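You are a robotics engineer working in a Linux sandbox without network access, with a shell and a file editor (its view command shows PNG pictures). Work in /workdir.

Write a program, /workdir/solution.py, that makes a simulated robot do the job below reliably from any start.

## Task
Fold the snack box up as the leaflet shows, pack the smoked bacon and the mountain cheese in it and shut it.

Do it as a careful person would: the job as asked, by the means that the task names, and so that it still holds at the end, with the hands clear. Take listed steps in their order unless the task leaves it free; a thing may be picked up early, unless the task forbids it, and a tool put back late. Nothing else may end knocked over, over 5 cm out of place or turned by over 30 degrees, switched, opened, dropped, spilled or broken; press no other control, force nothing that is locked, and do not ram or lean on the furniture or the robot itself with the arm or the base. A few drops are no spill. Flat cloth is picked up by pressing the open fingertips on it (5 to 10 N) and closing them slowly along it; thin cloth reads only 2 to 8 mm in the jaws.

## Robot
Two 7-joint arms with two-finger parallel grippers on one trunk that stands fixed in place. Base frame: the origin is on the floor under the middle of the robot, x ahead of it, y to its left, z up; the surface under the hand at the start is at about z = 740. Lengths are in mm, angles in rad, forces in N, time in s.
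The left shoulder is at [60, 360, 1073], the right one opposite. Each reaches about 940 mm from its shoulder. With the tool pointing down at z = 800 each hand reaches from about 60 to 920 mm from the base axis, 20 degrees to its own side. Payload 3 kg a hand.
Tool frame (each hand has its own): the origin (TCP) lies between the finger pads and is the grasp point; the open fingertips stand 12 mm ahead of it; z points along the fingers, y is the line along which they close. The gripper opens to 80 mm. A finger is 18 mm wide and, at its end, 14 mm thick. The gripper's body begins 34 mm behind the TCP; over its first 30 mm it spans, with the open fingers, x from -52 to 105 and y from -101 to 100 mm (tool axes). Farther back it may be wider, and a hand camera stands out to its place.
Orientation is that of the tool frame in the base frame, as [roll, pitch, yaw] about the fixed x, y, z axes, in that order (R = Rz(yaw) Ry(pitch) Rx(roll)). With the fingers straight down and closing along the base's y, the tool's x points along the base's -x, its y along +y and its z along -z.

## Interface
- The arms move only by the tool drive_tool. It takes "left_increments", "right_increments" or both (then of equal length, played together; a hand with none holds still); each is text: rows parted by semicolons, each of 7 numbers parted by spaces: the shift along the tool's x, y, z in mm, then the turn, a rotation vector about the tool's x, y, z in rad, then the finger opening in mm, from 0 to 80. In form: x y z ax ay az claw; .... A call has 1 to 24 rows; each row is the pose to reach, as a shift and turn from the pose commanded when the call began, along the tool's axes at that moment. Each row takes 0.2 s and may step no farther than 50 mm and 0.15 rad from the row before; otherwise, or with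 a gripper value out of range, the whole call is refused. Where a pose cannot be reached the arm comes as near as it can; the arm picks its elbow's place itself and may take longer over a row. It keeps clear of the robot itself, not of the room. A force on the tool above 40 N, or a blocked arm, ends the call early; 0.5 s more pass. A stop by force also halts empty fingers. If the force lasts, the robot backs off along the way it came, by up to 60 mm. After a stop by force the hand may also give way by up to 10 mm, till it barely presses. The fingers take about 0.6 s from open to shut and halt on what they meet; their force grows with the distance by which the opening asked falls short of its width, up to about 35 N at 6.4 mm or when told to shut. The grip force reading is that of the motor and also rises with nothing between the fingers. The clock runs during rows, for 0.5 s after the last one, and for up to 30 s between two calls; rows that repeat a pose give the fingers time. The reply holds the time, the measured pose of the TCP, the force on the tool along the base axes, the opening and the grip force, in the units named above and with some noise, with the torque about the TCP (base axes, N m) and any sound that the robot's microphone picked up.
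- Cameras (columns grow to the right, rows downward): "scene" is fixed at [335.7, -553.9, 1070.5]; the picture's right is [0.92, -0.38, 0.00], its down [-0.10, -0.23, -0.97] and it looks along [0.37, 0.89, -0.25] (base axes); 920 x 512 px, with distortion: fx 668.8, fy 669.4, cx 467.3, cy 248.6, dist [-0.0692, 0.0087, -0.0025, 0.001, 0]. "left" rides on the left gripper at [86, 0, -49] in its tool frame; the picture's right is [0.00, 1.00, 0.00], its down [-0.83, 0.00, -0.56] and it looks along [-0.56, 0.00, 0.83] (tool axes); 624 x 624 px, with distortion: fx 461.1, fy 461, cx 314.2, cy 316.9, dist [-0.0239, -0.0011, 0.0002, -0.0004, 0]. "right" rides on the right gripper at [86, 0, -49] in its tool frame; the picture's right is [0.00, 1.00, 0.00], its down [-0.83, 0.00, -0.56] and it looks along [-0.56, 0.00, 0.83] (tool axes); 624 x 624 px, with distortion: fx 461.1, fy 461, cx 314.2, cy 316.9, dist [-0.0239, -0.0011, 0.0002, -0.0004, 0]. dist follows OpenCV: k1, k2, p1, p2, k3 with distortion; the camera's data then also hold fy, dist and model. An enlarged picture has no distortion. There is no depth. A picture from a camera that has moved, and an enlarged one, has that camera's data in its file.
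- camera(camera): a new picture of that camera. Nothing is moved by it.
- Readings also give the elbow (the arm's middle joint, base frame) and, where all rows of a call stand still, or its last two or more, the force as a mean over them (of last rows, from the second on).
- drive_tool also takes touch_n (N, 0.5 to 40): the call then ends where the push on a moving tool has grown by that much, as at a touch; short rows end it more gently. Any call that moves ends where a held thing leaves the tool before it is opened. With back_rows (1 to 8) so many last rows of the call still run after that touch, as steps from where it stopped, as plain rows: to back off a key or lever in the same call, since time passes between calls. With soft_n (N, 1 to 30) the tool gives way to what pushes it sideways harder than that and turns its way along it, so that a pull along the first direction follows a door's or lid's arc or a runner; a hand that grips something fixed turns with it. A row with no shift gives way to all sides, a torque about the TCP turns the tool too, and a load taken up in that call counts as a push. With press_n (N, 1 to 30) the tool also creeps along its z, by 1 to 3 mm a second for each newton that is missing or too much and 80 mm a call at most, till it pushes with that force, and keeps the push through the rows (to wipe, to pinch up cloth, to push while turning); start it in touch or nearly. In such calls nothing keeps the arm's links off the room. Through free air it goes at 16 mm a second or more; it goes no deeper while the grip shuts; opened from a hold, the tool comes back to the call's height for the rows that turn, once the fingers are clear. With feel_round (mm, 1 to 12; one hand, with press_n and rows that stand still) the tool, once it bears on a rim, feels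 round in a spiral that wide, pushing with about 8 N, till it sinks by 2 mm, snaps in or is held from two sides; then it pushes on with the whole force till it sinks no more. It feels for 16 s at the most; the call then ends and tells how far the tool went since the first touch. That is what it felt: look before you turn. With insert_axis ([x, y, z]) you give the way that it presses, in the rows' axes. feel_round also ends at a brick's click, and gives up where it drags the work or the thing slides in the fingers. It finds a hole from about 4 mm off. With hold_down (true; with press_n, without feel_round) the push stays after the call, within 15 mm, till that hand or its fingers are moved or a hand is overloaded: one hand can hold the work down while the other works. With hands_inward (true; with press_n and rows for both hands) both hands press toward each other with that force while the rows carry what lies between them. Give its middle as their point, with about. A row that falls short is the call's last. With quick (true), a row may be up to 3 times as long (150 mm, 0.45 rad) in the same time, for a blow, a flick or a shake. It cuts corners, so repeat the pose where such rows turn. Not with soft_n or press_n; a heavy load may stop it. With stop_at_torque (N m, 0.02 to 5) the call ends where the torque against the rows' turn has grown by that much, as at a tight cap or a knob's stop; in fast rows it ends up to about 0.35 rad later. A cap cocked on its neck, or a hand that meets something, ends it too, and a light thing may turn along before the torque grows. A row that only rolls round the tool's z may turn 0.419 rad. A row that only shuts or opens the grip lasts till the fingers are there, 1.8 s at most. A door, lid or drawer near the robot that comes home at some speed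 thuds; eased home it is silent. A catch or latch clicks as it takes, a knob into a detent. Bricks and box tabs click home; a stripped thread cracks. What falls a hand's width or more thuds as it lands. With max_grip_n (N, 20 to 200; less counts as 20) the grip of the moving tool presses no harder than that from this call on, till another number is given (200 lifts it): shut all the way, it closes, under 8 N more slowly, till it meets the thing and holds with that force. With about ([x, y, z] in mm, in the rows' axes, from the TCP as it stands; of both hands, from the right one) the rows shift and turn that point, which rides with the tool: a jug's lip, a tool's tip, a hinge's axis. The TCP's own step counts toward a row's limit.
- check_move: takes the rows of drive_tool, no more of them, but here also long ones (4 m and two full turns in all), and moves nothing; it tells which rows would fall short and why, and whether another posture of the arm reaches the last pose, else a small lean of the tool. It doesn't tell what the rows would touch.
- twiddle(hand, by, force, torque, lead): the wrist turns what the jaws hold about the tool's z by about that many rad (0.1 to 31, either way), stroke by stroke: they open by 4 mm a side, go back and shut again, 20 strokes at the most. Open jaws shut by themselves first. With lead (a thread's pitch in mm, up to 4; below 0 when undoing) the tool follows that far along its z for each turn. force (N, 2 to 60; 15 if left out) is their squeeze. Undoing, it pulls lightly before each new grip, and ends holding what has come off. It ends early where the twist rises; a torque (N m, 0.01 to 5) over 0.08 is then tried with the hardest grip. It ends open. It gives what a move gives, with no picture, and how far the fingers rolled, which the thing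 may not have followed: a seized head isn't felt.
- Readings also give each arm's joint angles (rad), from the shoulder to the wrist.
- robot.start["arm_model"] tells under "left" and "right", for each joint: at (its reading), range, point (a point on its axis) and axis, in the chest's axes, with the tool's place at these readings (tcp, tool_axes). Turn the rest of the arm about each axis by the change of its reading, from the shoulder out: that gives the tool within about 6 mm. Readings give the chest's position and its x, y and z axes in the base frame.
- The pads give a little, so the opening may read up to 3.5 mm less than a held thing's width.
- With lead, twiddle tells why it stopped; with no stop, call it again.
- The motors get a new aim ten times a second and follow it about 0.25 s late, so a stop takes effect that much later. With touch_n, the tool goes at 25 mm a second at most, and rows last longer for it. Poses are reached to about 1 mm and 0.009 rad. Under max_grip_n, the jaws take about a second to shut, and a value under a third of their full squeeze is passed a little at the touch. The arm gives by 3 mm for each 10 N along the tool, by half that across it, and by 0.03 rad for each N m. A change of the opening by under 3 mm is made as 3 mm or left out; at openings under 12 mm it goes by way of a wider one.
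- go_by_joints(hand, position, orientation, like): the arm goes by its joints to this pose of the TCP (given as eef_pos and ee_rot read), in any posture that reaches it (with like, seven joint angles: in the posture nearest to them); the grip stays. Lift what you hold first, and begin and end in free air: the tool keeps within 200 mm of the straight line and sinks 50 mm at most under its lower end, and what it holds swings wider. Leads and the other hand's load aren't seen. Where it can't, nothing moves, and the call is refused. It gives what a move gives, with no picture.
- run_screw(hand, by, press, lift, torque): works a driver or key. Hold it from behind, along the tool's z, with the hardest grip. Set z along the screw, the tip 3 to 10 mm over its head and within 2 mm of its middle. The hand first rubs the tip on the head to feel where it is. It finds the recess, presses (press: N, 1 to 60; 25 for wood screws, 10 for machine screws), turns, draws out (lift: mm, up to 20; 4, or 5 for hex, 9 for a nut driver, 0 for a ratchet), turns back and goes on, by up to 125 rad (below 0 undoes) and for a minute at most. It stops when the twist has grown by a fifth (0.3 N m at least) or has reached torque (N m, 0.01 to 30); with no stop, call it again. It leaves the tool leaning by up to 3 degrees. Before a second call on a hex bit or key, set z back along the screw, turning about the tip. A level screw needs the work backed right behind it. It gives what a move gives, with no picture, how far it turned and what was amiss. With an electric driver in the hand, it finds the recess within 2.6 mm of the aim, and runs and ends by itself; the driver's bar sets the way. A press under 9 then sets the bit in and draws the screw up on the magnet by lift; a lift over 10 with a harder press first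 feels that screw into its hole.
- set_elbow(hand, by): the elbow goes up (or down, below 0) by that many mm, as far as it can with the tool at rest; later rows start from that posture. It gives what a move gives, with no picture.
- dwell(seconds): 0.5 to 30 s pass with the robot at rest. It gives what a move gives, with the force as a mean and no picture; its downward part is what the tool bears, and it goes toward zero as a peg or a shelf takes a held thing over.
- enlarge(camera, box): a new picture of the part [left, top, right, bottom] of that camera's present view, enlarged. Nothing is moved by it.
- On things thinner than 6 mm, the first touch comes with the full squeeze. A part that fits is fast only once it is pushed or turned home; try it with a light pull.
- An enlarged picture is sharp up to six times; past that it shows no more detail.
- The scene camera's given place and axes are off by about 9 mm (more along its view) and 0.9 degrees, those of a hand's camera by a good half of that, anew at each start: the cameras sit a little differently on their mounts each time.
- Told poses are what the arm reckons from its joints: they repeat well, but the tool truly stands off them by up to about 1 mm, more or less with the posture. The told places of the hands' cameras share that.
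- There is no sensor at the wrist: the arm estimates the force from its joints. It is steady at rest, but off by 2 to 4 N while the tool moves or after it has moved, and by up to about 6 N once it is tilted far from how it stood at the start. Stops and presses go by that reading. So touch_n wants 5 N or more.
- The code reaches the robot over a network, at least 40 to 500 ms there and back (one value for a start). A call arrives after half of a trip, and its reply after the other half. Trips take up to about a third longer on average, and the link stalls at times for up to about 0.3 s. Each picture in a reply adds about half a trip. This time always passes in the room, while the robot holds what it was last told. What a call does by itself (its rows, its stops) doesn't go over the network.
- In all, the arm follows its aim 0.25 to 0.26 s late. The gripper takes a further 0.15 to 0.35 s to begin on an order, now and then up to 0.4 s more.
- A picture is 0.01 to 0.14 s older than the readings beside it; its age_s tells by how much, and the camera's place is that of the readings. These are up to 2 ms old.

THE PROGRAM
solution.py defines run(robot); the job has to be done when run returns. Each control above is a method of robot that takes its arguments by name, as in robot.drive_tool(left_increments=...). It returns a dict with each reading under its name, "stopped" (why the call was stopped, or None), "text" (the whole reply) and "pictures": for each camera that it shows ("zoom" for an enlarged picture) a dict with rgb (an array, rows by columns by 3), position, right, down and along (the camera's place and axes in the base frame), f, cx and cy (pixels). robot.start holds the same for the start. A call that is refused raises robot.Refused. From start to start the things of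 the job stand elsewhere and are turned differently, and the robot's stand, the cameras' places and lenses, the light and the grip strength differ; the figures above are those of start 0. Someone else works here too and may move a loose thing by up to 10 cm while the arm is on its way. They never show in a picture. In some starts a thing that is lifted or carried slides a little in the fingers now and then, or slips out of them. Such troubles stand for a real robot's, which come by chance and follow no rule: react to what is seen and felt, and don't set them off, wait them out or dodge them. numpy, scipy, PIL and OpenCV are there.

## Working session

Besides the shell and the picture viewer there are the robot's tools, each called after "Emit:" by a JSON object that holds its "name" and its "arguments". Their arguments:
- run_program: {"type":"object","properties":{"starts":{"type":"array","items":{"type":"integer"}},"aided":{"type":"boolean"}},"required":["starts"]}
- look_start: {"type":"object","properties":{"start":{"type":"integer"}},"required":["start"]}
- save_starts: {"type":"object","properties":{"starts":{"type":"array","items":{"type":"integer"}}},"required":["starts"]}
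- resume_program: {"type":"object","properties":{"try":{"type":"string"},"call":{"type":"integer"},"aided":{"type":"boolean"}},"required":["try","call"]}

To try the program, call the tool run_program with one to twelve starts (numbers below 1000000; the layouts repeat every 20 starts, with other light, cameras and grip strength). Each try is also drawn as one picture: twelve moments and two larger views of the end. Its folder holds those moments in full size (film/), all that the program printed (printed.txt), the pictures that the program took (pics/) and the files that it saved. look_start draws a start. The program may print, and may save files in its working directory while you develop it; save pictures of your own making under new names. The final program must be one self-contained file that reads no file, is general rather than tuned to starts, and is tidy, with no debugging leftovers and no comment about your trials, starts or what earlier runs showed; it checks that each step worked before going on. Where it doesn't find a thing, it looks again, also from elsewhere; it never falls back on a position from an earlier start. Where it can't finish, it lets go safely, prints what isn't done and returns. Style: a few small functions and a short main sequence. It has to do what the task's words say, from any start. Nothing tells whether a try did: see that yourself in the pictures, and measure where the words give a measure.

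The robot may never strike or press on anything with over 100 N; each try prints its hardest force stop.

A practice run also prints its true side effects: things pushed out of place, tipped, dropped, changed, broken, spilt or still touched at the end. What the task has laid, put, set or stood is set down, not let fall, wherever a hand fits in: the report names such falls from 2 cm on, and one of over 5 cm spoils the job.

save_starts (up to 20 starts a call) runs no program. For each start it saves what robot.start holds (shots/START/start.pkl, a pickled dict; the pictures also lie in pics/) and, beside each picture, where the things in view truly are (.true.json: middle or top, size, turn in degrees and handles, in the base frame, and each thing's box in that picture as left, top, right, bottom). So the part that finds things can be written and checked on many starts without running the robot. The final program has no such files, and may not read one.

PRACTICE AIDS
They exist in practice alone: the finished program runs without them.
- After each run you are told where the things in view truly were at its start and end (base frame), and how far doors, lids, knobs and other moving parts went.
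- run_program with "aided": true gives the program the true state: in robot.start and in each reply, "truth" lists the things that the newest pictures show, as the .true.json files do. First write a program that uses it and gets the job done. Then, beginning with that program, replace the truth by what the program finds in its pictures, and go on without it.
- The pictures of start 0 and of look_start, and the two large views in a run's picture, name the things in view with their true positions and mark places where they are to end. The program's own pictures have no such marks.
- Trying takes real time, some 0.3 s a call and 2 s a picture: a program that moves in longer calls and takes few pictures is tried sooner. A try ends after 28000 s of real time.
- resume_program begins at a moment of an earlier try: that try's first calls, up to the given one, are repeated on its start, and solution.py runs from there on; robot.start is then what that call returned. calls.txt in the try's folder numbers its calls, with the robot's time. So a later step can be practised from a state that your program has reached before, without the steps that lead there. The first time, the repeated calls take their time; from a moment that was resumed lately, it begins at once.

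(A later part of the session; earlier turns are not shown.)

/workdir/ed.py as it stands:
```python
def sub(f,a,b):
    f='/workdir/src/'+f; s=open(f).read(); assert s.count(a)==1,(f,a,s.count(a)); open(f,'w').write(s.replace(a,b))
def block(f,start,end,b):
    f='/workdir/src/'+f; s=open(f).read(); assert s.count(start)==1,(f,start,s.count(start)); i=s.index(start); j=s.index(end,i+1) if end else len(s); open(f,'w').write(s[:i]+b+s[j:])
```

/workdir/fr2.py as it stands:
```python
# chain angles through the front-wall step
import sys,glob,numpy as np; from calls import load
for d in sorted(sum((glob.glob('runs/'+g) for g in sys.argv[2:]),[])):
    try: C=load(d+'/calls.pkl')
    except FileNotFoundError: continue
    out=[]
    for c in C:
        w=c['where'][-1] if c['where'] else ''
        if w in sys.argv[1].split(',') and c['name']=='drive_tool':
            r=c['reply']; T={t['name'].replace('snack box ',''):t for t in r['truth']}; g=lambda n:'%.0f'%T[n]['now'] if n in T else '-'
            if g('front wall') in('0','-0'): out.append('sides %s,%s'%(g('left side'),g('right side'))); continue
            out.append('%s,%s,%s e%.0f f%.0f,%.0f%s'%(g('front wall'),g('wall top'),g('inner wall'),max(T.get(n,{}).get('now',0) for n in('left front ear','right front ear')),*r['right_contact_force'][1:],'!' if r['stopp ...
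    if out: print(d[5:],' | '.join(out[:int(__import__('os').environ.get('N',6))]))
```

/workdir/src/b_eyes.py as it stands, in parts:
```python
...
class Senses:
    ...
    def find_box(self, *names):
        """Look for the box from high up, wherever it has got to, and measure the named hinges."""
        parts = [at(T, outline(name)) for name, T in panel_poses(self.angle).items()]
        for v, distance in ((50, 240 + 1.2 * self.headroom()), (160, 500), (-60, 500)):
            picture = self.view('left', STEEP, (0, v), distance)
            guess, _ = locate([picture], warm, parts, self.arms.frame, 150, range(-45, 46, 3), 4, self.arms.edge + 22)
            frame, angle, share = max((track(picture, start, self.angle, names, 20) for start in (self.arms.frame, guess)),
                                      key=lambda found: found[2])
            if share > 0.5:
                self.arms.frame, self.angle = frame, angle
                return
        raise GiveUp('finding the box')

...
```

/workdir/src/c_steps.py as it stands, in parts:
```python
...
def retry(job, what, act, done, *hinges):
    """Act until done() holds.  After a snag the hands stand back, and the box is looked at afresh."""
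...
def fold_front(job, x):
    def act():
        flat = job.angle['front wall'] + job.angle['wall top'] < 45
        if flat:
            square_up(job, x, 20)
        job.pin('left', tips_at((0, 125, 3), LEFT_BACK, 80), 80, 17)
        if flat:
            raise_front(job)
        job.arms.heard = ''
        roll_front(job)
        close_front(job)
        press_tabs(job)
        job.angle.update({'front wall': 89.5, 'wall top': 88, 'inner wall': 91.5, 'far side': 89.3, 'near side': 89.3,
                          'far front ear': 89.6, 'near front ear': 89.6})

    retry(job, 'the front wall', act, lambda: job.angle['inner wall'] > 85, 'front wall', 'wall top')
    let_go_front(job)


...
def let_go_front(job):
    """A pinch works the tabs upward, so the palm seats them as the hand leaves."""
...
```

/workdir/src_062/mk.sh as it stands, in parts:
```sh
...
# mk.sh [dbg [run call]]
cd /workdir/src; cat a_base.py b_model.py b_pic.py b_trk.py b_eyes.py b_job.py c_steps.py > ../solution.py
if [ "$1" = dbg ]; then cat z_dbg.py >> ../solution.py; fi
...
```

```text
truly, at the start (base frame, mm): snack box middle [583.0, 186.0, 741.0], turned 25.0 degrees; smoked bacon middle [709.0, -139.0, 757.0], turned -102.0 degrees; snack box inside top [582.0, 188.0, 743.0], turned 25.0 degrees; mountain cheese middle [619.0, -119.0, 757.0], turned -102.0 degrees; snack box back wall middle [532.0, 296.0, 741.0], turned to -0.0 degrees (shut 90.0, open 0.0); snack box lid middle [483.0, 401.0, 741.0], turned to -0.0 degrees (shut 90.0, open 0.0); snack box left back ear middle [427.0, 247.0, 741.0], turned to 0.0 degrees (shut 90.0, open 0.0); snack box left lid wing middle [386.0, 359.0, 741.0], turned to 0.0 degrees (shut 90.0, open 0.0); snack box right back ear middle [637.0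, 344.0, 741.0], turned to 0.0 degrees (shut 90.0, open 0.0); snack box right lid wing middle [578.0, 448.0, 741.0], turned to 0.0 degrees (shut 90.0, open 0.0); snack box left side middle [478.0, 138.0, 741.0], turned to 0.0 degrees (shut 90.0, open 0.0); picnic board middle [664.0, -129.0, 744.0], turned -102.0 degrees; snack box lid flap middle [436.0, 501.0, 741.0], turned to 0.0 degrees (shut 90.0, open 0.0); snack box right side middle [687.0, 235.0, 741.0], turned to 0.0 degrees (shut 90.0, open 0.0); snack box front wall middle [633.0, 77.0, 741.0], turned to -0.0 degrees (shut 90.0, open 0.0); snack box inner wall middle [656.0, 27.0, 741.0], turned to 0.0 degrees (shut 90.0, open 0.0)
truly, at the end (base frame, mm): snack box middle [511.0, 90.0, 741.0], turned -1.0 degrees; snack box wall top middle [510.0, -3.0, 790.0], turned to 88.4 degrees (shut 90.0, open 0.0); snack box front wall middle [510.0, -7.0, 766.0], turned to 89.4 degrees (shut 90.0, open 0.0); snack box inner wall middle [510.0, 1.0, 766.0], turned to 90.7 degrees (shut 90.0, open 0.0); snack box lid flap middle [510.0, 4.0, 769.0], turned to 90.0 degrees (shut 90.0, open 0.0); snack box left front ear middle [447.0, -2.0, 766.0], turned to 89.6 degrees (shut 90.0, open 0.0); picnic board middle [664.0, -129.0, 744.0], turned -102.0 degrees; snack box lid middle [511.0, 95.0, 789.0], turned to 90.2 degrees (shut 90.0, open 0.0); snack box right lid wing middle [598.0, 91.0, 770.0], turned to 90.8 degrees (shut 90.0, open 0.0); snack box left lid wing middle [424.0, 93.0, 770.0], turned to 90.0 degrees (shut 90.0, open 0.0); snack box right side middle [603.0, 89.0, 766.0], turned to 89.2 degrees (shut 90.0, open 0.0); snack box left side middle [419.0, 92.0, 766.0], turned to 89.2 degrees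 (shut 90.0, open 0.0); snack box back wall middle [512.0, 187.0, 766.0], turned to 90.1 degrees (shut 90.0, open 0.0); snack box left back ear middle [448.0, 185.0, 766.0], turned to 89.7 degrees (shut 90.0, open 0.0)
truly, parts that move: snack box back wall turns from 90 (shut) to 0 (open) degrees: -0 at the start, -0.1 to 90.5 on the way, 90.1 at the end; snack box lid turns from 90 (shut) to 0 (open) degrees: -0 at the start, -1 to 90.2 on the way, 90.2 at the end; snack box left back ear turns from 90 (shut) to 0 (open) degrees: 0 at the start, -27 to 144.1 on the way, 89.7 at the end; snack box left lid wing turns from 90 (shut) to 0 (open) degrees: 0 at the start, 0 to 153.3 on the way, 90 at the end; snack box right back ear turns from 90 (shut) to 0 (open) degrees: 0 at the start, -14.1 to 145.6 on the way, 89.7 at the end; snack box right lid wing turns from 90 (shut) to 0 (open) degrees: 0 at the start, 0 to 155.2 on the way, 90.8 at the end; snack box left side turns from 90 (shut) to 0 (open) degrees: 0 at the start, -0.1 to 146 on the way, 89.2 at the end; snack box lid flap turns from 90 (shut) to 0 (open) degrees: 0 at the start, 0 to 121.8 on the way, 90 at the end
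 42 c27 edge 411 blank [582.5 186.3  24.8] board [ 662. -129.   78.]
 74 c37 #12 find 0.76 moved [2.6 1.6 3.5]
130 c57 #14 l 0.75 moved [-6.4 -0.2  0.8] fs=84(83)
213 c88 #17 l 0.64 ns=84(86)
229 c95 #18 l 0.77 nbe=-11(-12)
248 c102 #19 l 0.65 nbe=83(84)
251 c104 #20 l 0.74 fbe=-2(-1)
269 c110 #21 l 0.65 fbe=83(84)
282 c117 #22 r 0.64 ffe=-2(-1)
300 c123 #23 r 0.72 ffe=82(83)
303 c125 #24 r 0.76 nfe=-10(-12)
322 c132 #25 r 0.62 nfe=84(86)
  c156 fold_front/close_front stopped in row 4 (right hand): the held thing left the tool
  c171 fold_front/press_tabs heard: click, click
498 c211 #31 l 0.76 fwg=92(91)
551 c231 #33 l 0.61 moved [ 6.4 -2.3 -1. ] nwg=90(90)
595 c251 #35 l 0.86 f=63(65)
653 c275 #39 find 0.60 bw=23 l=4(-1)
   #42 bacon ERR [3.5 0.6 1. ]
772 c320 #46 find 0.78 bw=91(90) l=90(90)
787 c324 #48 r 0.69 l=90(90)
The box is folded, packed and shut.
steps: fs c27, sub c27, ns c57, nbe c88, fbe c102, ffe c110, nfe c123, fw c132, fw c179, sb c179, nw c211, f c231, rl c251, pb c275, pc c289, sl c301

start 19: the program ran to its end; ended at 971 s after 398 calls; force stops 0; side effects: none; picture: runs/068_start19/film.png
truly, at the start (base frame, mm): snack box middle [507.0, 193.0, 741.0], turned 16.0 degrees; smoked bacon middle [673.0, -101.0, 757.0], turned -90.0 degrees; snack box inside top [507.0, 195.0, 743.0], turned 16.0 degrees; mountain cheese middle [581.0, -102.0, 757.0], turned -90.0 degrees; picnic board middle [627.0, -101.0, 744.0], turned -90.0 degrees; snack box back wall middle [475.0, 310.0, 741.0], turned to -0.0 degrees (shut 90.0, open 0.0); snack box right back ear middle [586.0, 340.0, 741.0], turned to 0.0 degrees (shut 90.0, open 0.0); snack box inner wall middle [554.0, 25.0, 741.0], turned to 0.0 degrees (shut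 90.0, open 0.0); snack box lid middle [444.0, 421.0, 741.0], turned to 0.0 degrees (shut 90.0, open 0.0); snack box right lid wing middle [545.0, 452.0, 741.0], turned to 0.0 degrees (shut 90.0, open 0.0); snack box left back ear middle [364.0, 278.0, 741.0], turned to 0.0 degrees (shut 90.0, open 0.0); snack box wall top middle [547.0, 51.0, 741.0], turned to -0.0 degrees (shut 90.0, open 0.0); snack box right side middle [619.0, 224.0, 741.0], turned to 0.0 degrees (shut 90.0, open 0.0); snack box left lid wing middle [341.0, 396.0, 741.0], turned to 0.0 degrees (shut 90.0, open 0.0); snack box front wall middle [540.0, 77.0, 741.0], turned to -0.0 degrees (shut 90.0, open 0.0); snack box left front ear middle [429.0, 44.0, 741.0], turned to -0.0 degrees (shut 90.0, open 0.0)
truly, at the end (base frame, mm): snack box middle [492.0, 229.0, 742.0], turned -1.0 degrees; smoked bacon middle [673.0, -101.0, 757.0], turned -90.0 degrees; snack box inside top [492.0, 231.0, 743.0], turned -1.0 degrees; mountain cheese middle [581.0, -102.0, 757.0], turned -90.0 degrees; snack box lid flap middle [500.0, 577.0, 742.0], turned to 0.0 degrees (shut 90.0, open 0.0); snack box inner wall middle [489.0, 92.0, 775.0], turned to 5.9 degrees (shut 90.0, open 0.0); snack box wall top middle [489.0, 86.0, 749.0], turned to 94.4 degrees (shut 90.0, open 0.0); snack box front wall middle [489.0, 109.0, 744.0], turned to 5.2 degrees (shut 90.0, open 0.0); picnic board middle [627.0, -102.0, 744.0], turned -90.0 degrees; snack box right front ear middle [559.0, 131.0, 772.0], turned to 83.7 degrees (shut 90.0, open 0.0); snack box left front ear middle [422.0, 135.0, 771.0], turned to 84.8 degrees (shut 90.0, open 0.0); snack box lid middle [498.0, 466.0, 741.0], turned to 0.0 degrees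 (shut 90.0, open 0.0); snack box right lid wing middle [604.0, 466.0, 742.0], turned to 0.1 degrees (shut 90.0, open 0.0); snack box left lid wing middle [392.0, 471.0, 742.0], turned to 0.1 degrees (shut 90.0, open 0.0); snack box right side middle [590.0, 227.0, 765.0], turned to 75.8 degrees (shut 90.0, open 0.0); snack box left side middle [396.0, 232.0, 765.0], turned to 78.4 degrees (shut 90.0, open 0.0)
truly, parts that move: snack box back wall turns from 90 (shut) to 0 (open) degrees: -0 at the start, -0 to -0 on the way, -0 at the end; snack box right back ear turns from 90 (shut) to 0 (open) degrees: 0 at the start, -10.9 to 145.6 on the way, 84.1 at the end; snack box inner wall turns from 90 (shut) to 0 (open) degrees: 0 at the start, -0.5 to 16.7 on the way, 5.9 at the end; snack box lid turns from 90 (shut) to 0 (open) degrees: 0 at the start, 0 to 0.1 on the way, 0 at the end; snack box right lid wing turns from 90 (shut) to 0 (open) degrees: 0 at the start, 0 to 0.1 on the way, 0.1 at the end; snack box left back ear turns from 90 (shut) to 0 (open) degrees: 0 at the start, -24.3 to 144.4 on the way, 84.1 at the end; snack box wall top turns from 90 (shut) to 0 (open) degrees: -0 at the start, -0 to 157.8 on the way, 94.4 at the end; snack box right side turns from 90 (shut) to 0 (open) degrees: 0 at the start, 0 to 139.8 on the way, 75.8 at the end
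 46 c27 edge 311 blank [507.6 193.4  15.4] board [ 628. -103.   90.]
 79 c37 #12 find 0.77 moved [1.3 2.4 2.6]
139 c57 #14 l 0.68 moved [-5.4  0.5  0.7] fs=83(82)
254 c98 #19 l 0.63 moved [ 7.9 -1.3 -1.2] ns=82(85)
271 c105 #20 l 0.78 nbe=-7(-10)
290 c112 #21 l 0.54 nbe=84(84)
294 c114 #22 l 0.60 ERR [ 3.1  0.5 -0.3] fbe=0(-1)
312 c120 #23 l 0.61 fbe=84(84)
326 c127 #24 r 0.55 ffe=-2(-1)
345 c133 #25 r 0.77 ffe=83(84)
348 c135 #26 r 0.70 nfe=-10(-11)
368 c142 #27 r 0.55 nfe=83(85)
the front wall: the double wall does not close
490 c195 #29 find 0.65 fw=4(5) wt=99(94)
the front wall: the double wall does not close
585 c235 #30 find 0.67 fw=4(5) wt=100(94)
the front wall: the double wall does not close
679 c275 #31 find 0.65 fw=4(5) wt=100(94)
the front wall: the double wall does not close
774 c315 #32 find 0.66 fw=4(6) wt=100(94)
the front wall: the double wall does not close
866 c355 #33 find 0.63 fw=4(5) wt=101(94)
the front wall: the double wall does not close
960 c395 #34 find 0.64 fw=4(5) wt=100(94)
Not done: the front wall, and all that follows it.
steps: fs c27, sub c27, ns c57, sub c57, nbe c98, fbe c112, ffe c120, nfe c133, fw c142

start 12: the program ran to its end; ended at 881 s after 348 calls; force stops 0; side effects: none; picture: runs/068_start12/film.png
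truly, at the start (base frame, mm): snack box middle [546.0, 71.0, 741.0], turned -4.0 degrees; smoked bacon middle [553.0, -264.0, 757.0], turned -91.0 degrees; snack box inside top [546.0, 73.0, 743.0], turned -4.0 degrees; mountain cheese middle [461.0, -263.0, 757.0], turned -91.0 degrees; snack box back wall middle [554.0, 192.0, 741.0], turned to -0.0 degrees (shut 90.0, open 0.0); picnic board middle [507.0, -264.0, 744.0], turned -91.0 degrees; snack box right back ear middle [669.0, 183.0, 741.0], turned to 0.0 degrees (shut 90.0, open 0.0); snack box right side middle [661.0, 63.0, 741.0], turned to 0.0 degrees (shut 90.0, open 0.0); snack box left back ear middle [439.0, 199.0, 741.0], turned to 0.0 degrees (shut 90.0, open 0.0); snack box lid middle [562.0, 307.0, 741.0], turned to 0.0 degrees (shut 90.0, open 0.0); snack box left side middle [430.0, 79.0, 741.0], turned to 0.0 degrees (shut 90.0, open 0.0); leaflet middle [832.0, 0.0, 873.0], turned -80.0 degrees; snack box right lid wing middle [668.0, 303.0, 741.0], turned to 0.0 degrees (shut 90.0, open 0.0); snack box front wall middle [537.0, -49.0, 741.0], turned to -0.0 degrees (shut 90.0, open 0.0); snack box inner wall middle [533.0, -103.0, 741.0], turned to 0.0 degrees (shut 90.0, open 0.0); snack box right front ear middle [652.0, -59.0, 741.0], turned to -0.0 degrees (shut 90.0, open 0.0)
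truly, at the end (base frame, mm): snack box middle [489.0, -69.0, 741.0], turned 0.0 degrees; snack box inside top [489.0, -68.0, 743.0], turned 0.0 degrees; snack box wall top middle [488.0, -163.0, 790.0], turned to 89.4 degrees (shut 90.0, open 0.0); picnic board middle [507.0, -266.0, 744.0], turned -90.0 degrees; snack box front wall middle [488.0, -166.0, 766.0], turned to 89.4 degrees (shut 90.0, open 0.0); snack box inner wall middle [488.0, -159.0, 766.0], turned to 89.7 degrees (shut 90.0, open 0.0); snack box lid flap middle [488.0, -155.0, 766.0], turned to 88.0 degrees (shut 90.0, open 0.0); snack box left front ear middle [426.0, -162.0, 766.0], turned to 89.6 degrees (shut 90.0, open 0.0); snack box lid middle [489.0, -63.0, 788.0], turned to 92.0 degrees (shut 90.0, open 0.0); snack box left lid wing middle [403.0, -66.0, 769.0], turned to 91.5 degrees (shut 90.0, open 0.0); snack box right lid wing middle [575.0, -67.0, 769.0], turned to 92.1 degrees (shut 90.0, open 0.0); snack box left side middle [397.0, -69.0, 766.0], turned to 89.3 degrees (shut 90.0, open 0.0); snack box right side middle [581.0, -70.0, 766.0], turned to 89.3 degrees (shut 90.0, open 0.0); snack box back wall middle [490.0, 28.0, 766.0], turned to 89.0 degrees (shut 90.0, open 0.0); snack box left back ear middle [425.0, 25.0, 766.0], turned to 89.5 degrees (shut 90.0, open 0.0); red t-shirt middle [830.0, 514.0, 768.0], its own corners (two of the hem, then the upper outer ends) [[825.0, 454.0, 776.0], [805.0, 507.0, 741.0], [841.0, 567.0, 741.0], [867.0, 413.0, 755.0]], the middle of its top edge [891.0, 513.0, 743.0], 20% lying open
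truly, parts that move: snack box back wall turns from 90 (shut) to 0 (open) degrees: -0 at the start, -0.1 to 90.5 on the way, 89 at the end; snack box right back ear turns from 90 (shut) to 0 (open) degrees: 0 at the start, -18.6 to 145.3 on the way, 89.5 at the end; snack box right side turns from 90 (shut) to 0 (open) degrees: 0 at the start, 0 to 142.8 on the way, 89.3 at the end; snack box left back ear turns from 90 (shut) to 0 (open) degrees: 0 at the start, -27 to 144.9 on the way, 89.5 at the end; snack box lid turns from 90 (shut) to 0 (open) degrees: 0 at the start, -1 to 92 on the way, 92 at the end; snack box left side turns from 90 (shut) to 0 (open) degrees: 0 at the start, 0 to 146.6 on the way, 89.3 at the end; snack box right lid wing turns from 90 (shut) to 0 (open) degrees: 0 at the start, 0 to 157.1 on the way, 92.1 at the end; snack box front wall turns from 90 (shut) to 0 (open) degrees: -0 at the start, -0 to 92.4 on the way, 89.4 at the end
 47 c27 edge 311 blank [544.9  70.7  -4.1] board [ 507. -266.   90.]
138 c57 #14 l 0.59 fs=85(84)
  c87 pin/straighten right hand: row 1
251 c99 #19 l 0.63 ns=85(86) nfe=0(-13) nbe=0(-12)
267 c106 #20 l 0.77 nbe=-11(-12)
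287 c113 #21 l 0.52 nbe=85(84)
290 c115 #22 l 0.81 fbe=-6(-6)
310 c122 #23 l 0.61 fbe=84(85)
324 c129 #24 r 0.60 ffe=-6(-6)
342 c135 #25 r 0.74 ffe=83(84)
346 c137 #26 r 0.68 nfe=-12(-13)
365 c144 #27 r 0.57 nfe=85(86)
  c168 fold_front/close_front stopped in row 4 (right hand): the held thing left the tool
  c183 fold_front/press_tabs heard: click, click
550 c223 #33 l 0.77 fwg=94(92)
634 c256 #37 l 0.77 nwg=91(92)
680 c276 #39 l 0.82 f=63(65)
739 c300 #43 find 0.78 bw=22 l=4(-1)
865 c344 #50 find 0.84 bw=89(89) l=92(92)
880 c348 #52 r 0.72 l=92(92)
The box is folded, packed and shut.
steps: fs c27, sub c27, ns c57, sub c57, nbe c99, fbe c113, ffe c122, nfe c135, fw c144, fw c191, sb c191, nw c223, sb c223, f c256, rl c276, pb c300, pc c313, sl c325

start 17: the program ran to its end; ended at 760 s after 317 calls; force stops 0; side effects: none; picture: runs/068_start17/film.png
truly, at the start (base frame, mm): snack box middle [679.0, 139.0, 741.0], turned 15.0 degrees; smoked bacon middle [737.0, -176.0, 757.0], turned 88.0 degrees; snack box inside top [679.0, 141.0, 743.0], turned 15.0 degrees; mountain cheese middle [829.0, -179.0, 757.0], turned 88.0 degrees; picnic board middle [783.0, -177.0, 744.0], turned 88.0 degrees; snack box inner wall middle [724.0, -30.0, 741.0], turned to 0.0 degrees (shut 90.0, open 0.0); snack box left lid wing middle [516.0, 344.0, 741.0], turned to 0.0 degrees (shut 90.0, open 0.0); snack box left back ear middle [537.0, 226.0, 741.0], turned to 0.0 degrees (shut 90.0, open 0.0); snack box left front ear middle [598.0, -8.0, 741.0], turned to -0.0 degrees (shut 90.0, open 0.0); snack box back wall middle [648.0, 256.0, 741.0], turned to -0.0 degrees (shut 90.0, open 0.0); snack box lid middle [619.0, 368.0, 741.0], turned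 to 0.0 degrees (shut 90.0, open 0.0); snack box wall top middle [717.0, -4.0, 741.0], turned to -0.0 degrees (shut 90.0, open 0.0); snack box front wall middle [710.0, 22.0, 741.0], turned to -0.0 degrees (shut 90.0, open 0.0); snack box right lid wing middle [721.0, 398.0, 741.0], turned to 0.0 degrees (shut 90.0, open 0.0); snack box lid flap middle [591.0, 475.0, 741.0], turned to 0.0 degrees (shut 90.0, open 0.0); snack box right back ear middle [760.0, 285.0, 741.0], turned to 0.0 degrees (shut 90.0, open 0.0)
truly, at the end (base frame, mm): snack box middle [610.0, 28.0, 741.0], turned 0.0 degrees; snack box inside top [610.0, 30.0, 743.0], turned 0.0 degrees; snack box wall top middle [610.0, -65.0, 790.0], turned to 89.9 degrees (shut 90.0, open 0.0); snack box front wall middle [610.0, -69.0, 766.0], turned to 89.4 degrees (shut 90.0, open 0.0); snack box inner wall middle [610.0, -61.0, 766.0], turned to 89.3 degrees (shut 90.0, open 0.0); snack box lid flap middle [610.0, -58.0, 767.0], turned to 89.2 degrees (shut 90.0, open 0.0); snack box left front ear middle [548.0, -65.0, 766.0], turned to 89.6 degrees (shut 90.0, open 0.0); picnic board middle [783.0, -177.0, 744.0], turned 88.0 degrees; snack box lid middle [610.0, 33.0, 788.0], turned to 91.0 degrees (shut 90.0, open 0.0); snack box left lid wing middle [523.0, 30.0, 769.0], turned to 88.8 degrees (shut 90.0, open 0.0); snack box right lid wing middle [698.0, 31.0, 769.0], turned to 87.7 degrees (shut 90.0, open 0.0); snack box left side middle [518.0, 28.0, 766.0], turned to 89.2 degrees (shut 90.0, open 0.0); snack box right side middle [702.0, 29.0, 766.0], turned to 89.3 degrees (shut 90.0, open 0.0); snack box back wall middle [610.0, 125.0, 766.0], turned to 90.0 degrees (shut 90.0, open 0.0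); snack box left back ear middle [545.0, 122.0, 766.0], turned to 89.6 degrees (shut 90.0, open 0.0); leaflet middle [970.0, 274.0, 873.0], turned -89.0 degrees
truly, parts that move: snack box inner wall turns from 90 (shut) to 0 (open) degrees: 0 at the start, 0 to 104 on the way, 89.3 at the end; snack box left lid wing turns from 90 (shut) to 0 (open) degrees: 0 at the start, -0.8 to 151.6 on the way, 88.8 at the end; snack box left back ear turns from 90 (shut) to 0 (open) degrees: 0 at the start, -26.7 to 143.8 on the way, 89.6 at the end; snack box left front ear turns from 90 (shut) to 0 (open) degrees: -0 at the start, -27.9 to 148.8 on the way, 89.6 at the end; snack box back wall turns from 90 (shut) to 0 (open) degrees: -0 at the start, -0.1 to 90.5 on the way, 90 at the end; snack box lid turns from 90 (shut) to 0 (open) degrees: 0 at the start, -1.1 to 91 on the way, 91 at the end; snack box wall top turns from 90 (shut) to 0 (open) degrees: -0 at the start, -0 to 97.8 on the way, 89.9 at the end; snack box front wall turns from 90 (shut) to 0 (open) degrees: -0 at the start, -0 to 92.6 on the way, 89.4 at the end
 42 c27 edge 510 blank [678.6 139.   14.8] board [ 782. -177.  -93.]
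 71 c37 #12 find 0.72 moved [2.1 1.4 2.4]
126 c57 #14 l 0.64 moved [-5.1  1.1  0.8] fs=84(83)
209 c88 #17 l 0.62 ns=85(86) nfe=0(-13) nbe=0(-12)
225 c95 #18 l 0.69 nbe=-11(-12)
243 c102 #19 l 0.56 nbe=83(84)
246 c104 #20 l 0.62 fbe=-2(-1)
263 c110 #21 l 0.54 fbe=82(84)
277 c117 #22 r 0.61 ffe=-2(-1)
294 c123 #23 r 0.75 ffe=81(82)
297 c125 #24 r 0.71 nfe=-12(-13)
315 c132 #25 r 0.58 nfe=85(86)
  c165 fold_front/press_tabs heard: click, click
476 c205 #31 l 0.72 fwg=87(88)
528 c225 #33 l 0.52 moved [ 5.5 -2.6 -1.2] nwg=90(89)
572 c245 #35 l 0.78 f=62(62)
628 c269 #39 find 0.57 bw=21 l=4(-1)
746 c313 #46 find 0.68 bw=90(90) l=91(91)
760 c317 #48 r 0.70 ERR [ 0.2 -2.9  0. ] l=91(91)
The box is folded, packed and shut.
steps: fs c27, sub c27, ns c57, nbe c88, fbe c102, ffe c110, nfe c123, fw c132, fw c173, sb c173, nw c205, f c225, rl c245, pb c269, pc c282, sl c294
```

```bash
cd /workdir && python - <<'E'
from ed import *
sub('c_steps.py',"""'far front ear': 89.6, 'near front ear': 89.6})

    retry(job, 'the front wall', act, lambda: job.angle['inner wall'] > 85, 'front wall', 'wall top')
    let_go_front(job)
""","""'far front ear': 89.6, 'near front ear': 89.6})
        let_go_front(job)

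    retry(job, 'the front wall', act, lambda: job.angle['inner wall'] > 85, 'front wall', 'wall top')
""")
sub('b_eyes.py',"if share > 0.5:","if share > 0.47:")
E
N=16 python fr2.py catch_edge,raise_front,roll_front,close_front,press_tabs '068*' | cut -c1-20 >/dev/null; N=10 python fr2.py raise_front,roll_front,close_front,press_tabs '068*'; echo; N=4 python fr2.py raise_front '06[012]*'
```

```text
068_start11 sides 82,77 | 19,16,14 e85 f-9,2 | 4,2,0 e85 f-3,1 | 59,67,10 e85 f-3,2 | 84,66,8 e102 f-2,6 | 40,36,2 e85 f-2,1 | 40,36,2 e85 f-1,1 | 92,55,5 e108 f-5,2 | 89,68,10 e101 f-1,4 | 88,82,12 e101 f-1,5
068_start12 sides 82,80 | 18,20,14 e86 f-8,3 | 4,6,1 e86 f-0,2 | 63,62,10 e86 f-3,5 | 88,61,7 e101 f-3,11 | 42,33,2 e86 f-0,1 | 42,33,2 e86 f-1,2 | 92,55,6 e107 f-5,3 | 87,69,12 e98 f-1,7 | 87,83,12 e98 f-1,6
068_start15 sides 82,79 | 16,24,14 e88 f-6,2 | sides -,- | 2,52,0 e87 f0,0 | 2,52,0 e87 f1,1 | 2,52,0 e87 f-1,0 | 2,52,0 e87 f-1,1 | 2,52,0 e87 f-0,1 | 1,52,0 e87 f-1,2 | sides 82,79
068_start16 sides 82,80 | 18,17,14 e86 f-8,2 | 4,3,1 e86 f1,1 | 60,67,10 e86 f-1,3 | 86,66,7 e99 f-1,10 | 41,36,2 e86 f0,0 | 41,36,2 e86 f1,0 | 92,53,9 e102 f-6,3 | 88,70,10 e95 f0,5 | 86,86,11 e93 f0,6
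068_start17 sides 82,78 | 19,19,14 e86 f-7,4 | 4,5,1 e86 f-0,3 | 65,60,10 e86 f-0,3 | 90,56,7 e102 f-0,8 | 42,31,2 e86 f0,2 | 42,31,2 e86 f1,1 | 93,53,6 e108 f-1,3 | 91,61,11 e103 f1,6 | 90,79,12 e101 f1,5
068_start18 sides 81,79 | 20,15,14 e86 f-9,2 | 5,1,1 e86 f-2,3 | 60,66,10 e86 f-5,2 | 84,66,8 e100 f-4,8 | 40,35,2 e86 f0,0 | 40,35,2 e86 f-1,2 | 92,55,5 e104 f-6,3 | 89,66,11 e99 f-1,5 | 88,80,12 e99 f-0,7
068_start19 sides 82,78 | 19,17,14 e85 f-7,0 | 3,2,-0 e85 f-1,1 | 5,52,0 e85 f-0,-2 | 5,52,0 e85 f-2,-0 | 5,52,0 e85 f0,-1 | 5,52,0 e85 f0,0 | sides 82,78 | 3,133,8 e86 f0,4 | 3,142,8 e90 f-2,3
068_start8 sides 81,79 | 18,18,14 e86 f-6,1 | 4,4,1 e86 f2,-2 | 60,65,10 e86 f-2,1 | 86,64,8 e100 f-2,7 | 40,35,2 e86 f-0,0 | 40,35,2 e86 f1,-1 | 92,55,6 e104 f-4,1 | 88,66,11 e99 f-0,4 | 87,81,13 e98 f1,5

060_start0 sides 82,78 | 20,17,14 e85 f-6,3 | 4,2,0 e85 f0,1 | 49,48,13 e85 f-2,4
060_start12 sides 82,82 | 17,20,14 e86 f-7,3 | 1,4,-0 e86 f-1,1 | 43,59,11 e86 f-4,4
060_start17 sides 82,78 | 20,18,14 e86 f-6,3 | 3,3,-0 e86 f0,2 | 46,54,12 e86 f-2,3
060_start3 sides 82,78 | 16,24,14 e85 f-3,0 | sides -,- | 44,59,12 e85 f-2,2
060_start6 sides 83,78 | 20,18,14 e85 f-7,1 | 4,3,0 e85 f0,3 | 50,48,12 e85 f-3,5
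060_start8 sides 82,80 | 21,16,14 e85 f-6,2 | 3,1,-0 e85 f-0,-0 | 46,52,13 e85 f-2,0
061_start0 sides 81,79 | 22,15,14 e86 f-7,4 | 4,-0,-0 e86 f0,3 | 43,56,12 e86 f-3,2
061_start12 sides 81,80 | 18,21,14 e86 f-6,3 | 2,5,-0 e86 f-1,2 | 47,52,13 e86 f-4,4
061_start19 sides 82,79 | 19,19,14 e86 f-6,0 | 3,4,-1 e86 f1,1 | 48,52,12 e86 f-4,2
061_start5 sides 82,79 | 22,15,14 e86 f-7,2 | 4,0,-0 e86 f-0,-1 | 45,54,13 e86 f-4,1
061_start9 sides 82,80 | 20,17,14 e87 f-5,-1 | 4,3,0 e87 f-1,-2 | 50,46,12 e87 f-5,1
062_start1 sides 81,79 | 18,22,14 e85 f-5,1 | 2,6,-0 e85 f-0,0 | 47,54,12 e85 f-3,3
062_start10 sides 81,79 | 22,14,13 e85 f-8,2 | 4,-0,-0 e85 f-1,0 | 44,55,12 e85 f-4,4
062_start13 sides 82,80 | 19,20,14 e86 f-5,0 | 2,4,-0 e86 f1,-1 | 48,52,12 e86 f-3,1
062_start14 sides 81,80 | 22,15,13 e86 f-7,-0 | 4,-1,-1 e86 f-1,-2 | 43,56,12 e86 f-4,1
062_start2 sides 82,77 | 18,20,14 e85 f-6,4 | 3,5,0 e85 f-2,1 | 49,48,13 e85 f-2,3
062_start4 sides 81,80 | 17,23,14 e86 f-4,0 | 1,6,-0 e86 f1,-1 | 45,55,13 e86 f-2,2
062_start7 sides 82,79 | 18,20,14 e87 f-5,0 | 2,4,-0 e87 f0,1 | 47,54,12 e87 f-2,4
062_start8 sides 81,79 | 20,18,14 e85 f-5,2 | 3,3,-0 e85 f-0,-0 | 48,51,12 e85 f-3,3
```

```bash
cd /workdir && cat calls.py ang.py lifts.py; cat src/b_trk.py src/b_pic.py
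```

```text
import pickle,sys,numpy as np,os
sys.path.insert(0,'/workdir/dev')
np.set_printoptions(precision=2,suppress=True,linewidth=220)
def load(f):
    L=[]
    with open(f,'rb') as h:
        while True:
            try: L.append(pickle.load(h))
            except EOFError: return L
if __name__=='__main__':
    from arm import clear,ARM
    import glob
    L=load(glob.glob('/workdir/runs/'+sys.argv[1]+'/calls.pkl')[0]); a,b=int(sys.argv[2]),int(sys.argv[3]); Q=len(sys.argv)>4
    for c in L:
        r=c['reply']
        if a<=c['n']<=b and 'left_eef_pos' in r:
            hs=[h for h in('left','right') if h+'_increments' in c['args']]
            ql,qr=np.array(r['left_joint angles']),np.array(r['right_joint angles']); cl=clear(ql,qr)
            f=lambda v:' '.join('%.0f'%x for x in v)
            print(c['n'],'%.0f'%r['t'],c['where'][-1] if c['where'] else '',''.join(h[0] for h in hs),'L',f(r['left_eef_pos']),'|',f(r['left_contact_force']),'R',f(r['right_eef_pos']),'|',f(r['right_contact_force']),'clr %.0f(%d,%d)'%cl,*((ql,qr,'sw %.0f %.0f'%(ARM['left'].swivel(ql),ARM['right'].swivel(qr))) if Q else ()))
import sys,glob; from calls import load
L=load(glob.glob('/workdir/runs/'+sys.argv[1]+'/calls.pkl')[0]); a,b=int(sys.argv[2]),int(sys.argv[3]); names=sys.argv[4].split(',')
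f=lambda v:' '.join('%.0f'%x for x in v)
for c in L:
    r=c['reply']
    if a<=c['n']<=b and 'left_eef_pos' in r:
        T={t['name'].replace('snack box ',''):t for t in r['truth']}; hs=[h for h in('left','right') if h+'_increments' in c['args']]
        print(c['n'],c['where'][-1] if c['where'] else '',[T[n]['now'] if n in T else None for n in names],'box',f(T['snack box']['centre']) if 'snack box' in T else '',*['%s %s | %s w%.0f'%(h[0],' '.join('%.1f'%x for x in r[h+'_eef_pos']),f(r[h+'_contact_force']),r[h+'_grip_width']) for h in hs])
import sys,glob,numpy as np; from calls import load
from scipy.spatial.transform import Rotation as Rot
sys.path.insert(0,'dev'); from arm import clear
def tip(r,h):
    R=Rot.from_euler('xyz',r[h+'_ee_rot']).as_matrix(); w=r[h+'_grip_width']/2+14
    return r[h+'_eef_pos'][2]+(np.array([(x,y,12) for x in(-9,9) for y in(-w,w)])@R.T)[:,2].min()-740
for run in sys.argv[1:]:
  for d in sorted(glob.glob('runs/'+run)):
    C=load(d+'/calls.pkl'); L=load(d+'/looks.pkl'); print(d)
    for i,c in enumerate(C):
        if c['where'][-2:]==['lift_panel','catch_edge'] and C[i-1]['where'][-1]!='catch_edge':
            g=[x['reply'] for x in C[i:i+9] if 'left_eef_pos' in x['reply']]
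            nx=[l for l in L if l['call']>c['n']]; pv=[l for l in L if l['call']<c['n']][-1]
            if not nx or not nx[0]['names']: continue
            nm=nx[0]['names'][0]; a=nx[0]['angle'][nm]; F=pv['prior'][0]
            f=lambda v:','.join('%.0f'%x for x in v)
            cl=min(clear(np.array(r['left_joint angles']),np.array(r['right_joint angles']))[0] for r in g)
            print('c%d %-9s x%.0f y%.0f ->%3.0f hold %s |'%(c['n'],nm,F[0,3],F[1,3],a,f(g[0]['right_contact_force'])),' '.join('%.0f/%.1f/%s'%(r['left_eef_pos'][0]-g[0]['left_eef_pos'][0],tip(r,'left'),f(np.array(r['left_contact_force'])[[0,2]])) for r in g[2:6]),'Rdx %.1f %s clr %.0f'%(g[5]['right_eef_pos'][0]-g[0]['right_eef_pos'][0],f(g[4]['right_contact_force']),cl))


# ---------------------------------------------------------------- following the box by its edges

NAMES = list(PANELS)


def blank_map():
    """The number of the panel at each half millimetre of the flat blank, or -1."""
    numbers = np.full((1200, 600), -1, np.int16)
    for k, name in enumerate(NAMES):
        cv2.fillPoly(numbers, [np.int32(2 * (outline(name)[:, :2] + (150, 220)))], k)
    return numbers


def panel_at(points, numbers=blank_map()):
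    column, row = np.int32(np.clip(2 * (points[:, :2] + (150, 220)), 0, (599, 1199))).T
    return numbers[row, column]


def edge_points():
    """Points along both faces' edges: panel, the panel that hinges there, place, way out of the panel."""
    rows = []
    for k, name in enumerate(NAMES):
        corners = outline(name)
        for a, b in zip(corners, np.roll(corners, -1, 0)):
            n = int(np.linalg.norm(b - a) / 4)
            for s in (np.arange(n) + 0.5) / max(n, 1):
                p, out = a + s * (b - a), np.cross(unit(b - a), UP)
                inner, outer = panel_at(vec(p - out, p + out))
                out, beside = (out, outer) if inner == k else (-out, inner)
                hinge = max(k, beside) if beside >= 0 else 0
                rows += [(k, hinge, *p[:2], z, *out) for z in ((0,) if hinge else (0, 3))]
    rows = np.array(rows)
    return rows[:, 0].astype(int), rows[:, 1].astype(int), rows[:, 2:5], rows[:, 5:]


OWNER, HINGE, SPOT, OUT = edge_points()


def carried_by(name):
    """The numbers of a panel and of all that hang on it."""
    return [NAMES.index(name)] + [k for child in NAMES if PANELS[child][0] == name for k in carried_by(child)]


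def placed(frame, angle, chosen):
    """Where the chosen edge points are, and how their panels are turned."""
    T = (frame @ np.array(list(panel_poses(angle).values())))[OWNER[chosen]]
    return np.einsum('nij,nj->ni', T[:, :3, :3], SPOT[chosen]) + T[:, :3, 3], T[:, :3, :3]


def seen_edges(picture, frame, angle, panels=range(len(NAMES))):
    """The edge points in sight: their numbers, pixels, normals in the picture and weights."""
    bent = vec(90, *[angle[name] for name in NAMES[1:]])[HINGE] > 50
    chosen = np.flatnonzero(np.isin(OWNER, panels) & bent)
    points, R = placed(frame, angle, chosen)
    eye = picture.camera()[:3, 3]
    sight = np.einsum('nij,ni->nj', R, eye - points)
    face, rim = sight[:, 2] * (SPOT[chosen, 2] - 1.5) > 0, (sight * OUT[chosen]).sum(1) > 0
    pixels = picture.project(points)
    along = picture.project(points + np.einsum('nij,nj->ni', R, np.cross(UP, OUT[chosen]))) - pixels
    length = np.linalg.norm(along, axis=1) + 1e-9
    seen = (face | rim) & (pixels > 6).all(1) & (pixels < (618, FINGER_ROW)).all(1)
    for k, T in enumerate(panel_poses(angle).values()):
        a, b = at(inv(frame @ T), eye) - 1.5 * UP, at(inv(frame @ T), points) - 1.5 * UP
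        crossing = a + (b - a) * (a[2] / (a[2] - b[:, 2] + 1e-9))[:, None]
        seen &= (OWNER[chosen] == k) | (a[2] * b[:, 2] > 0) | (panel_at(crossing) != k)
    weights = np.where(face & rim, 0.3, 1) * np.minimum(length, 1)
    return chosen[seen], pixels[seen], (along[:, ::-1] * (1, -1) / length[:, None])[seen], weights[seen]


def likeness(contrast):
    return contrast ** 2 / (contrast ** 2 + 0.04 ** 2)


def nudged(frame, x, y, yaw, about=(0, 0, 0)):
    R = turn(UP, yaw)
    return frame @ pose(vec(x, y, 0) + about - R @ about, R)


def search_pose(picture, frame, angle, panels, span):
    """The frame, within span mm, that lays the most edge points on edges of the picture."""
    chosen, pixels, normals, weights = seen_edges(picture, frame, angle, panels)
    if len(chosen) < 15:
        return frame
    middle = at(inv(frame), placed(frame, angle, chosen)[0].mean(0))
    shift = [((picture.project(placed(nudged(frame, *d, middle), angle, chosen)[0]) - pixels) * normals).sum(1)
             for d in np.diag((1, 1, 0.4))]
    steps = np.arange(-span, span + 0.1, span / 12)
    moves = np.stack(np.meshgrid(steps, steps, steps), -1).reshape(-1, 3)
    fit = cv2.dilate(likeness(picture.contrast(pixels, normals, 90)), np.ones((1, 3)))
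    hits = fit[np.arange(len(fit)), np.clip(np.rint(moves @ shift).astype(int) + 90, 0, 180)]
    best = moves[np.argmax(hits @ weights - 0.5 * np.linalg.norm(moves, axis=1))]
    return nudged(frame, *best * (1, 1, 0.4), middle)


def search_angles(picture, frame, angle, names):
    """The angles of one hinge, or of two in a row, at which the edges that they carry fit best.
    An edge of the picture that the rest of the box accounts for speaks for no angle."""
    tries, reach = (range(-24, 112, 2), 1) if len(names) == 1 else (range(0, 97, 4), 5)
    expected, loose = [angle[name] for name in names], carried_by(names[0])
    free = np.ones(picture.warmth.shape, np.uint8)
    _, pixels, normals, _ = seen_edges(picture, frame, {**angle, names[0]: 0}, np.setdiff1d(OWNER, loose))
    for pixel, along in zip(pixels, normals[:, ::-1] * (3, -3)):
        cv2.line(free, np.int32(pixel - along), np.int32(pixel + along), 0, 2 * reach + 1)

    def score(values):
        _, pixels, normals, weights = seen_edges(picture, frame, {**angle, **dict(zip(names, values))}, loose)
        fit = likeness(picture.contrast(pixels, normals, reach).max(1)) - 0.4 - reach / 50
        fit = np.where(free[tuple(np.int32(pixels).T[::-1])], fit, np.minimum(fit, 0))
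        return fit @ weights - min(np.abs(vec(*values) - expected).sum() / 10, 2)

    return dict(zip(names, max([expected, *product(tries, repeat=len(names))], key=score)))


def matches(picture, frame, angle, reach):
    """Pairs each edge point in sight with the sharpest change of the picture near it."""
    chosen, pixels, normals, weights = seen_edges(picture, frame, angle)
    contrast = picture.contrast(pixels, normals, reach + 1)
    inner, before, after = contrast[:, 1:-1], contrast[:, :-2], contrast[:, 2:]
    offsets = np.arange(-reach, reach + 1)
    peaks = likeness(inner) * (inner >= np.maximum(before, after)) * np.exp(-0.5 * (offsets / reach) ** 2)
    best = np.arange(len(chosen)), peaks.argmax(1)
    bow = np.maximum(2 * inner[best] - before[best] - after[best], 1e-6)
    offset = offsets[best[1]] + np.clip((after[best] - before[best]) / (2 * bow), -0.5, 0.5)
    return chosen, pixels + offset[:, None] * normals, normals, weights * peaks[best]


def misfit(picture, frame, angle, pairs):
    chosen, pixels, normals, weights = pairs
    miss = ((picture.project(placed(frame, angle, chosen)[0]) - pixels) * normals).sum(1)
    return np.sqrt(weights) * miss / np.sqrt(1 + np.abs(miss))


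def share_found(picture, frame, angle):
    """The share of the edges in sight that the picture shows, in the direction where it is least."""
    _, _, normals, found = matches(picture, frame, angle, 2)
    expected = (normals.T * seen_edges(picture, frame, angle)[3]) @ normals + 4 * np.eye(2)
    return np.linalg.eigvals(inv(expected) @ ((normals.T * found) @ normals + 2.6 * np.eye(2))).real.min()


def track(picture, frame, angle, names=(), span=12):
    """The box's frame and hinge angles in a picture, and the share of its edges that are found.
    The hinges in names may stand at any angle; all else is near where it was."""
    loose = carried_by(names[0]) if names else []
    frame = search_pose(picture, frame, angle, [k for k in range(len(NAMES)) if k not in loose], span)
    angle = {**angle, **(search_angles(picture, frame, angle, names) if names else {})}
    bent = [name for name in {*names, *(PANELS[name][0] for name in names)} if abs(angle[name]) > 4]
    leeway = vec(4, 4, 1.5, *[3] * len(bent))

    def state(x):
        return nudged(frame, *x[:3]), {**angle, **{name: angle[name] + d for name, d in zip(bent, x[3:])}}

    x = leeway * 0
    for reach in (6, 4, 3, 2):
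        pairs = matches(picture, *state(x), reach)
        x = least_squares(lambda x: np.r_[misfit(picture, *state(x), pairs), 2 * x / leeway], x,
                          x_scale=leeway, max_nfev=6).x
    return (*state(x), share_found(picture, *state(x)))


def fit_mounts(pictures, frame):
    """Corrects both cameras' mounts from pictures of the flat blank; returns the blank's frame."""
    flat, x = dict.fromkeys(NAMES, 0), np.zeros(15)
    pairs = [matches(p, track(p, frame, flat, span=24)[0], flat, 16) for p in pictures]

    def misfits(x):
        for picture in pictures:
            picture.mounts.update(zip(HANDS, x[3:].reshape(2, 6)))
        return np.concatenate([misfit(p, nudged(frame, *x[:3]), flat, found) for p, found in zip(pictures, pairs)]
                              + [x[3:] / np.tile((3, 3, 3, 0.5, 0.5, 0.5), 2)])

    for reach in (12, 8, 5, 3, 2, 2):
        x = least_squares(misfits, x, max_nfev=12).x
        misfits(x)
        pairs = [matches(p, nudged(frame, *x[:3]), flat, reach) for p in pictures]
    return nudged(frame, *x[:3])


# ---------------------------------------------------------------- pictures

class Picture:
    """One camera picture.  Its warmth, log(red / blue), tells card and wood from the grey top."""

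    def __init__(self, hand, data, mounts):
        self.hand, self.data, self.mounts = hand, data, mounts
        self.log = np.log(cv2.GaussianBlur(data['rgb'].astype(np.float32), (0, 0), 0.9) + 8)
        self.warmth = self.log[..., 0] - self.log[..., 2]
        self.warmest = cv2.dilate(self.warmth, np.ones((7, 7)))
        layers = [c - cv2.GaussianBlur(c, (0, 0), 5) for c in (1.5 * self.warmth, self.log[..., 1])]
        self.slopes = np.dstack([cv2.Sobel(c, -1, *d, scale=1 / 8) for c in layers for d in ((1, 0), (0, 1))])

    def camera(self):
        """The camera's pose, corrected by how it truly sits on its mount."""
        d, m = self.data, self.mounts[self.hand]
        told = pose(d['position'], np.c_[d['right'], d['down'], d['along']])
        return told @ pose(m[:3], Rotation.from_rotvec(np.radians(m[3:])).as_matrix())

    def project(self, points):
        d, p = self.data, at(inv(self.camera()), points)
        x, y = np.clip(np.moveaxis(p[..., :2] / np.maximum(p[..., 2:], 1), -1, 0), -2, 2)
        k1, k2, p1, p2, _ = d['dist']
        r = np.minimum(x * x + y * y, 2)
        gain = 1 + k1 * r + k2 * r * r
        return np.stack([d['cx'] + d['f'] * (x * gain + 2 * p1 * x * y + p2 * (r + 2 * x * x)),
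                         d['cy'] + d['fy'] * (y * gain + 2 * p2 * x * y + p1 * (r + 2 * y * y))], -1)

    def contrast(self, pixels, normals, reach):
        """How sharply the picture changes along each normal, from -reach to reach pixels."""
        if not len(pixels):
            return np.zeros((0, 2 * reach + 1))
        line = pixels[:, None] + np.arange(-reach, reach + 1)[:, None] * normals[:, None]
        slopes = sample(self.slopes, line, 0).reshape(len(pixels), -1, 2, 2)
        by_card = sample(self.warmest, line, 0) > 0.25
        return np.linalg.norm(np.einsum('nscd,nd->nsc', slopes, normals), axis=2) * by_card


def sample(image, pixels, outside=np.nan):
    return cv2.remap(image, pixels.astype(np.float32), None, cv2.INTER_LINEAR, borderValue=[outside] * 4)


def grid(xs, ys):
    return np.stack(np.broadcast_arrays(xs[:, None], ys, TABLE), -1)


def table_edge(pictures):
    """The x of the table's front edge, which lies a rim's width before the grey top begins."""
    xs, votes = np.arange(220., 620), 0
    for picture in pictures:
        warmth = sample(picture.warmth, picture.project(grid(xs, np.arange(-400., 600, 4))))
        votes = votes + ((warmth[:-16] > 0.3) & (warmth[8:-8] < 0.2) & (warmth[16:] < 0.2)).sum(1)
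    return xs[np.convolve(votes, np.ones(7), 'same').argmax()] + 4 - 17


def block(x0, x1, half_width, z0, z1):
    return vec(*[(x, y, z) for x in (x0, x1) for y in (-half_width, half_width) for z in (z0, z1)])


def locate(pictures, likely, parts, guess, reach, turns, cell, edge=0):
    """Search about a guess for a thing made of convex parts.  likely(picture) runs from -1 to 1
    for each pixel.  Returns the pose and a score that is 2 if all inside fits and nothing around."""
    half = int(max(np.abs(part[:, :2]).max() for part in parts) * 1.5 / cell) + 6
    cells = np.arange(-half - reach // cell, half + reach // cell + 1) * cell
    points = grid(guess[0, 3] + cells, guess[1, 3] + cells)
    views = [sample(likely(p)[:FINGER_ROW], p.project(points)) for p in pictures]
    evidence = np.nansum(views, 0) / np.maximum(np.isfinite(views).sum(0), 1) * (points[..., 0] > edge)
    eye, best = pictures[0].camera()[:3, 3], (guess, -9)
    for yaw in turns:
        T, inside = guess @ pose((0, 0, 0), turn(UP, yaw)), np.zeros((2 * half + 1,) * 2, np.float32)
        for part in parts:
            rays = at(T, part) - eye
            shadow = eye + rays * (TABLE - eye[2]) / rays[:, 2:] - guess[:3, 3]
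            cv2.fillConvexPoly(inside, cv2.convexHull(np.int32(8 * (shadow[:, 1::-1] / cell + half))), 1, shift=3)
        around = cv2.dilate(inside, cv2.getStructuringElement(cv2.MORPH_ELLIPSE, (11, 11))) - inside
        score = cv2.filter2D(evidence, -1, inside / inside.sum() - around / around.sum())[half:-half, half:-half]
        i, j = np.unravel_index(score.argmax(), score.shape)
        if score[i, j] > best[1]:
            best = shifted(T, (cells[i + half], cells[j + half], 0)), score[i, j]
    return best


def warm(picture):
    return np.clip((picture.warmth - 0.22) / 0.12, -1, 1)


def tinted(tint):
    """Green against red and blue is high on the cheese, low on the bacon and near 0 on all else."""
    return lambda picture: np.clip((picture.log @ np.float32((-1, 2, -1)) / tint - 1) * 3, -1, 1)
```

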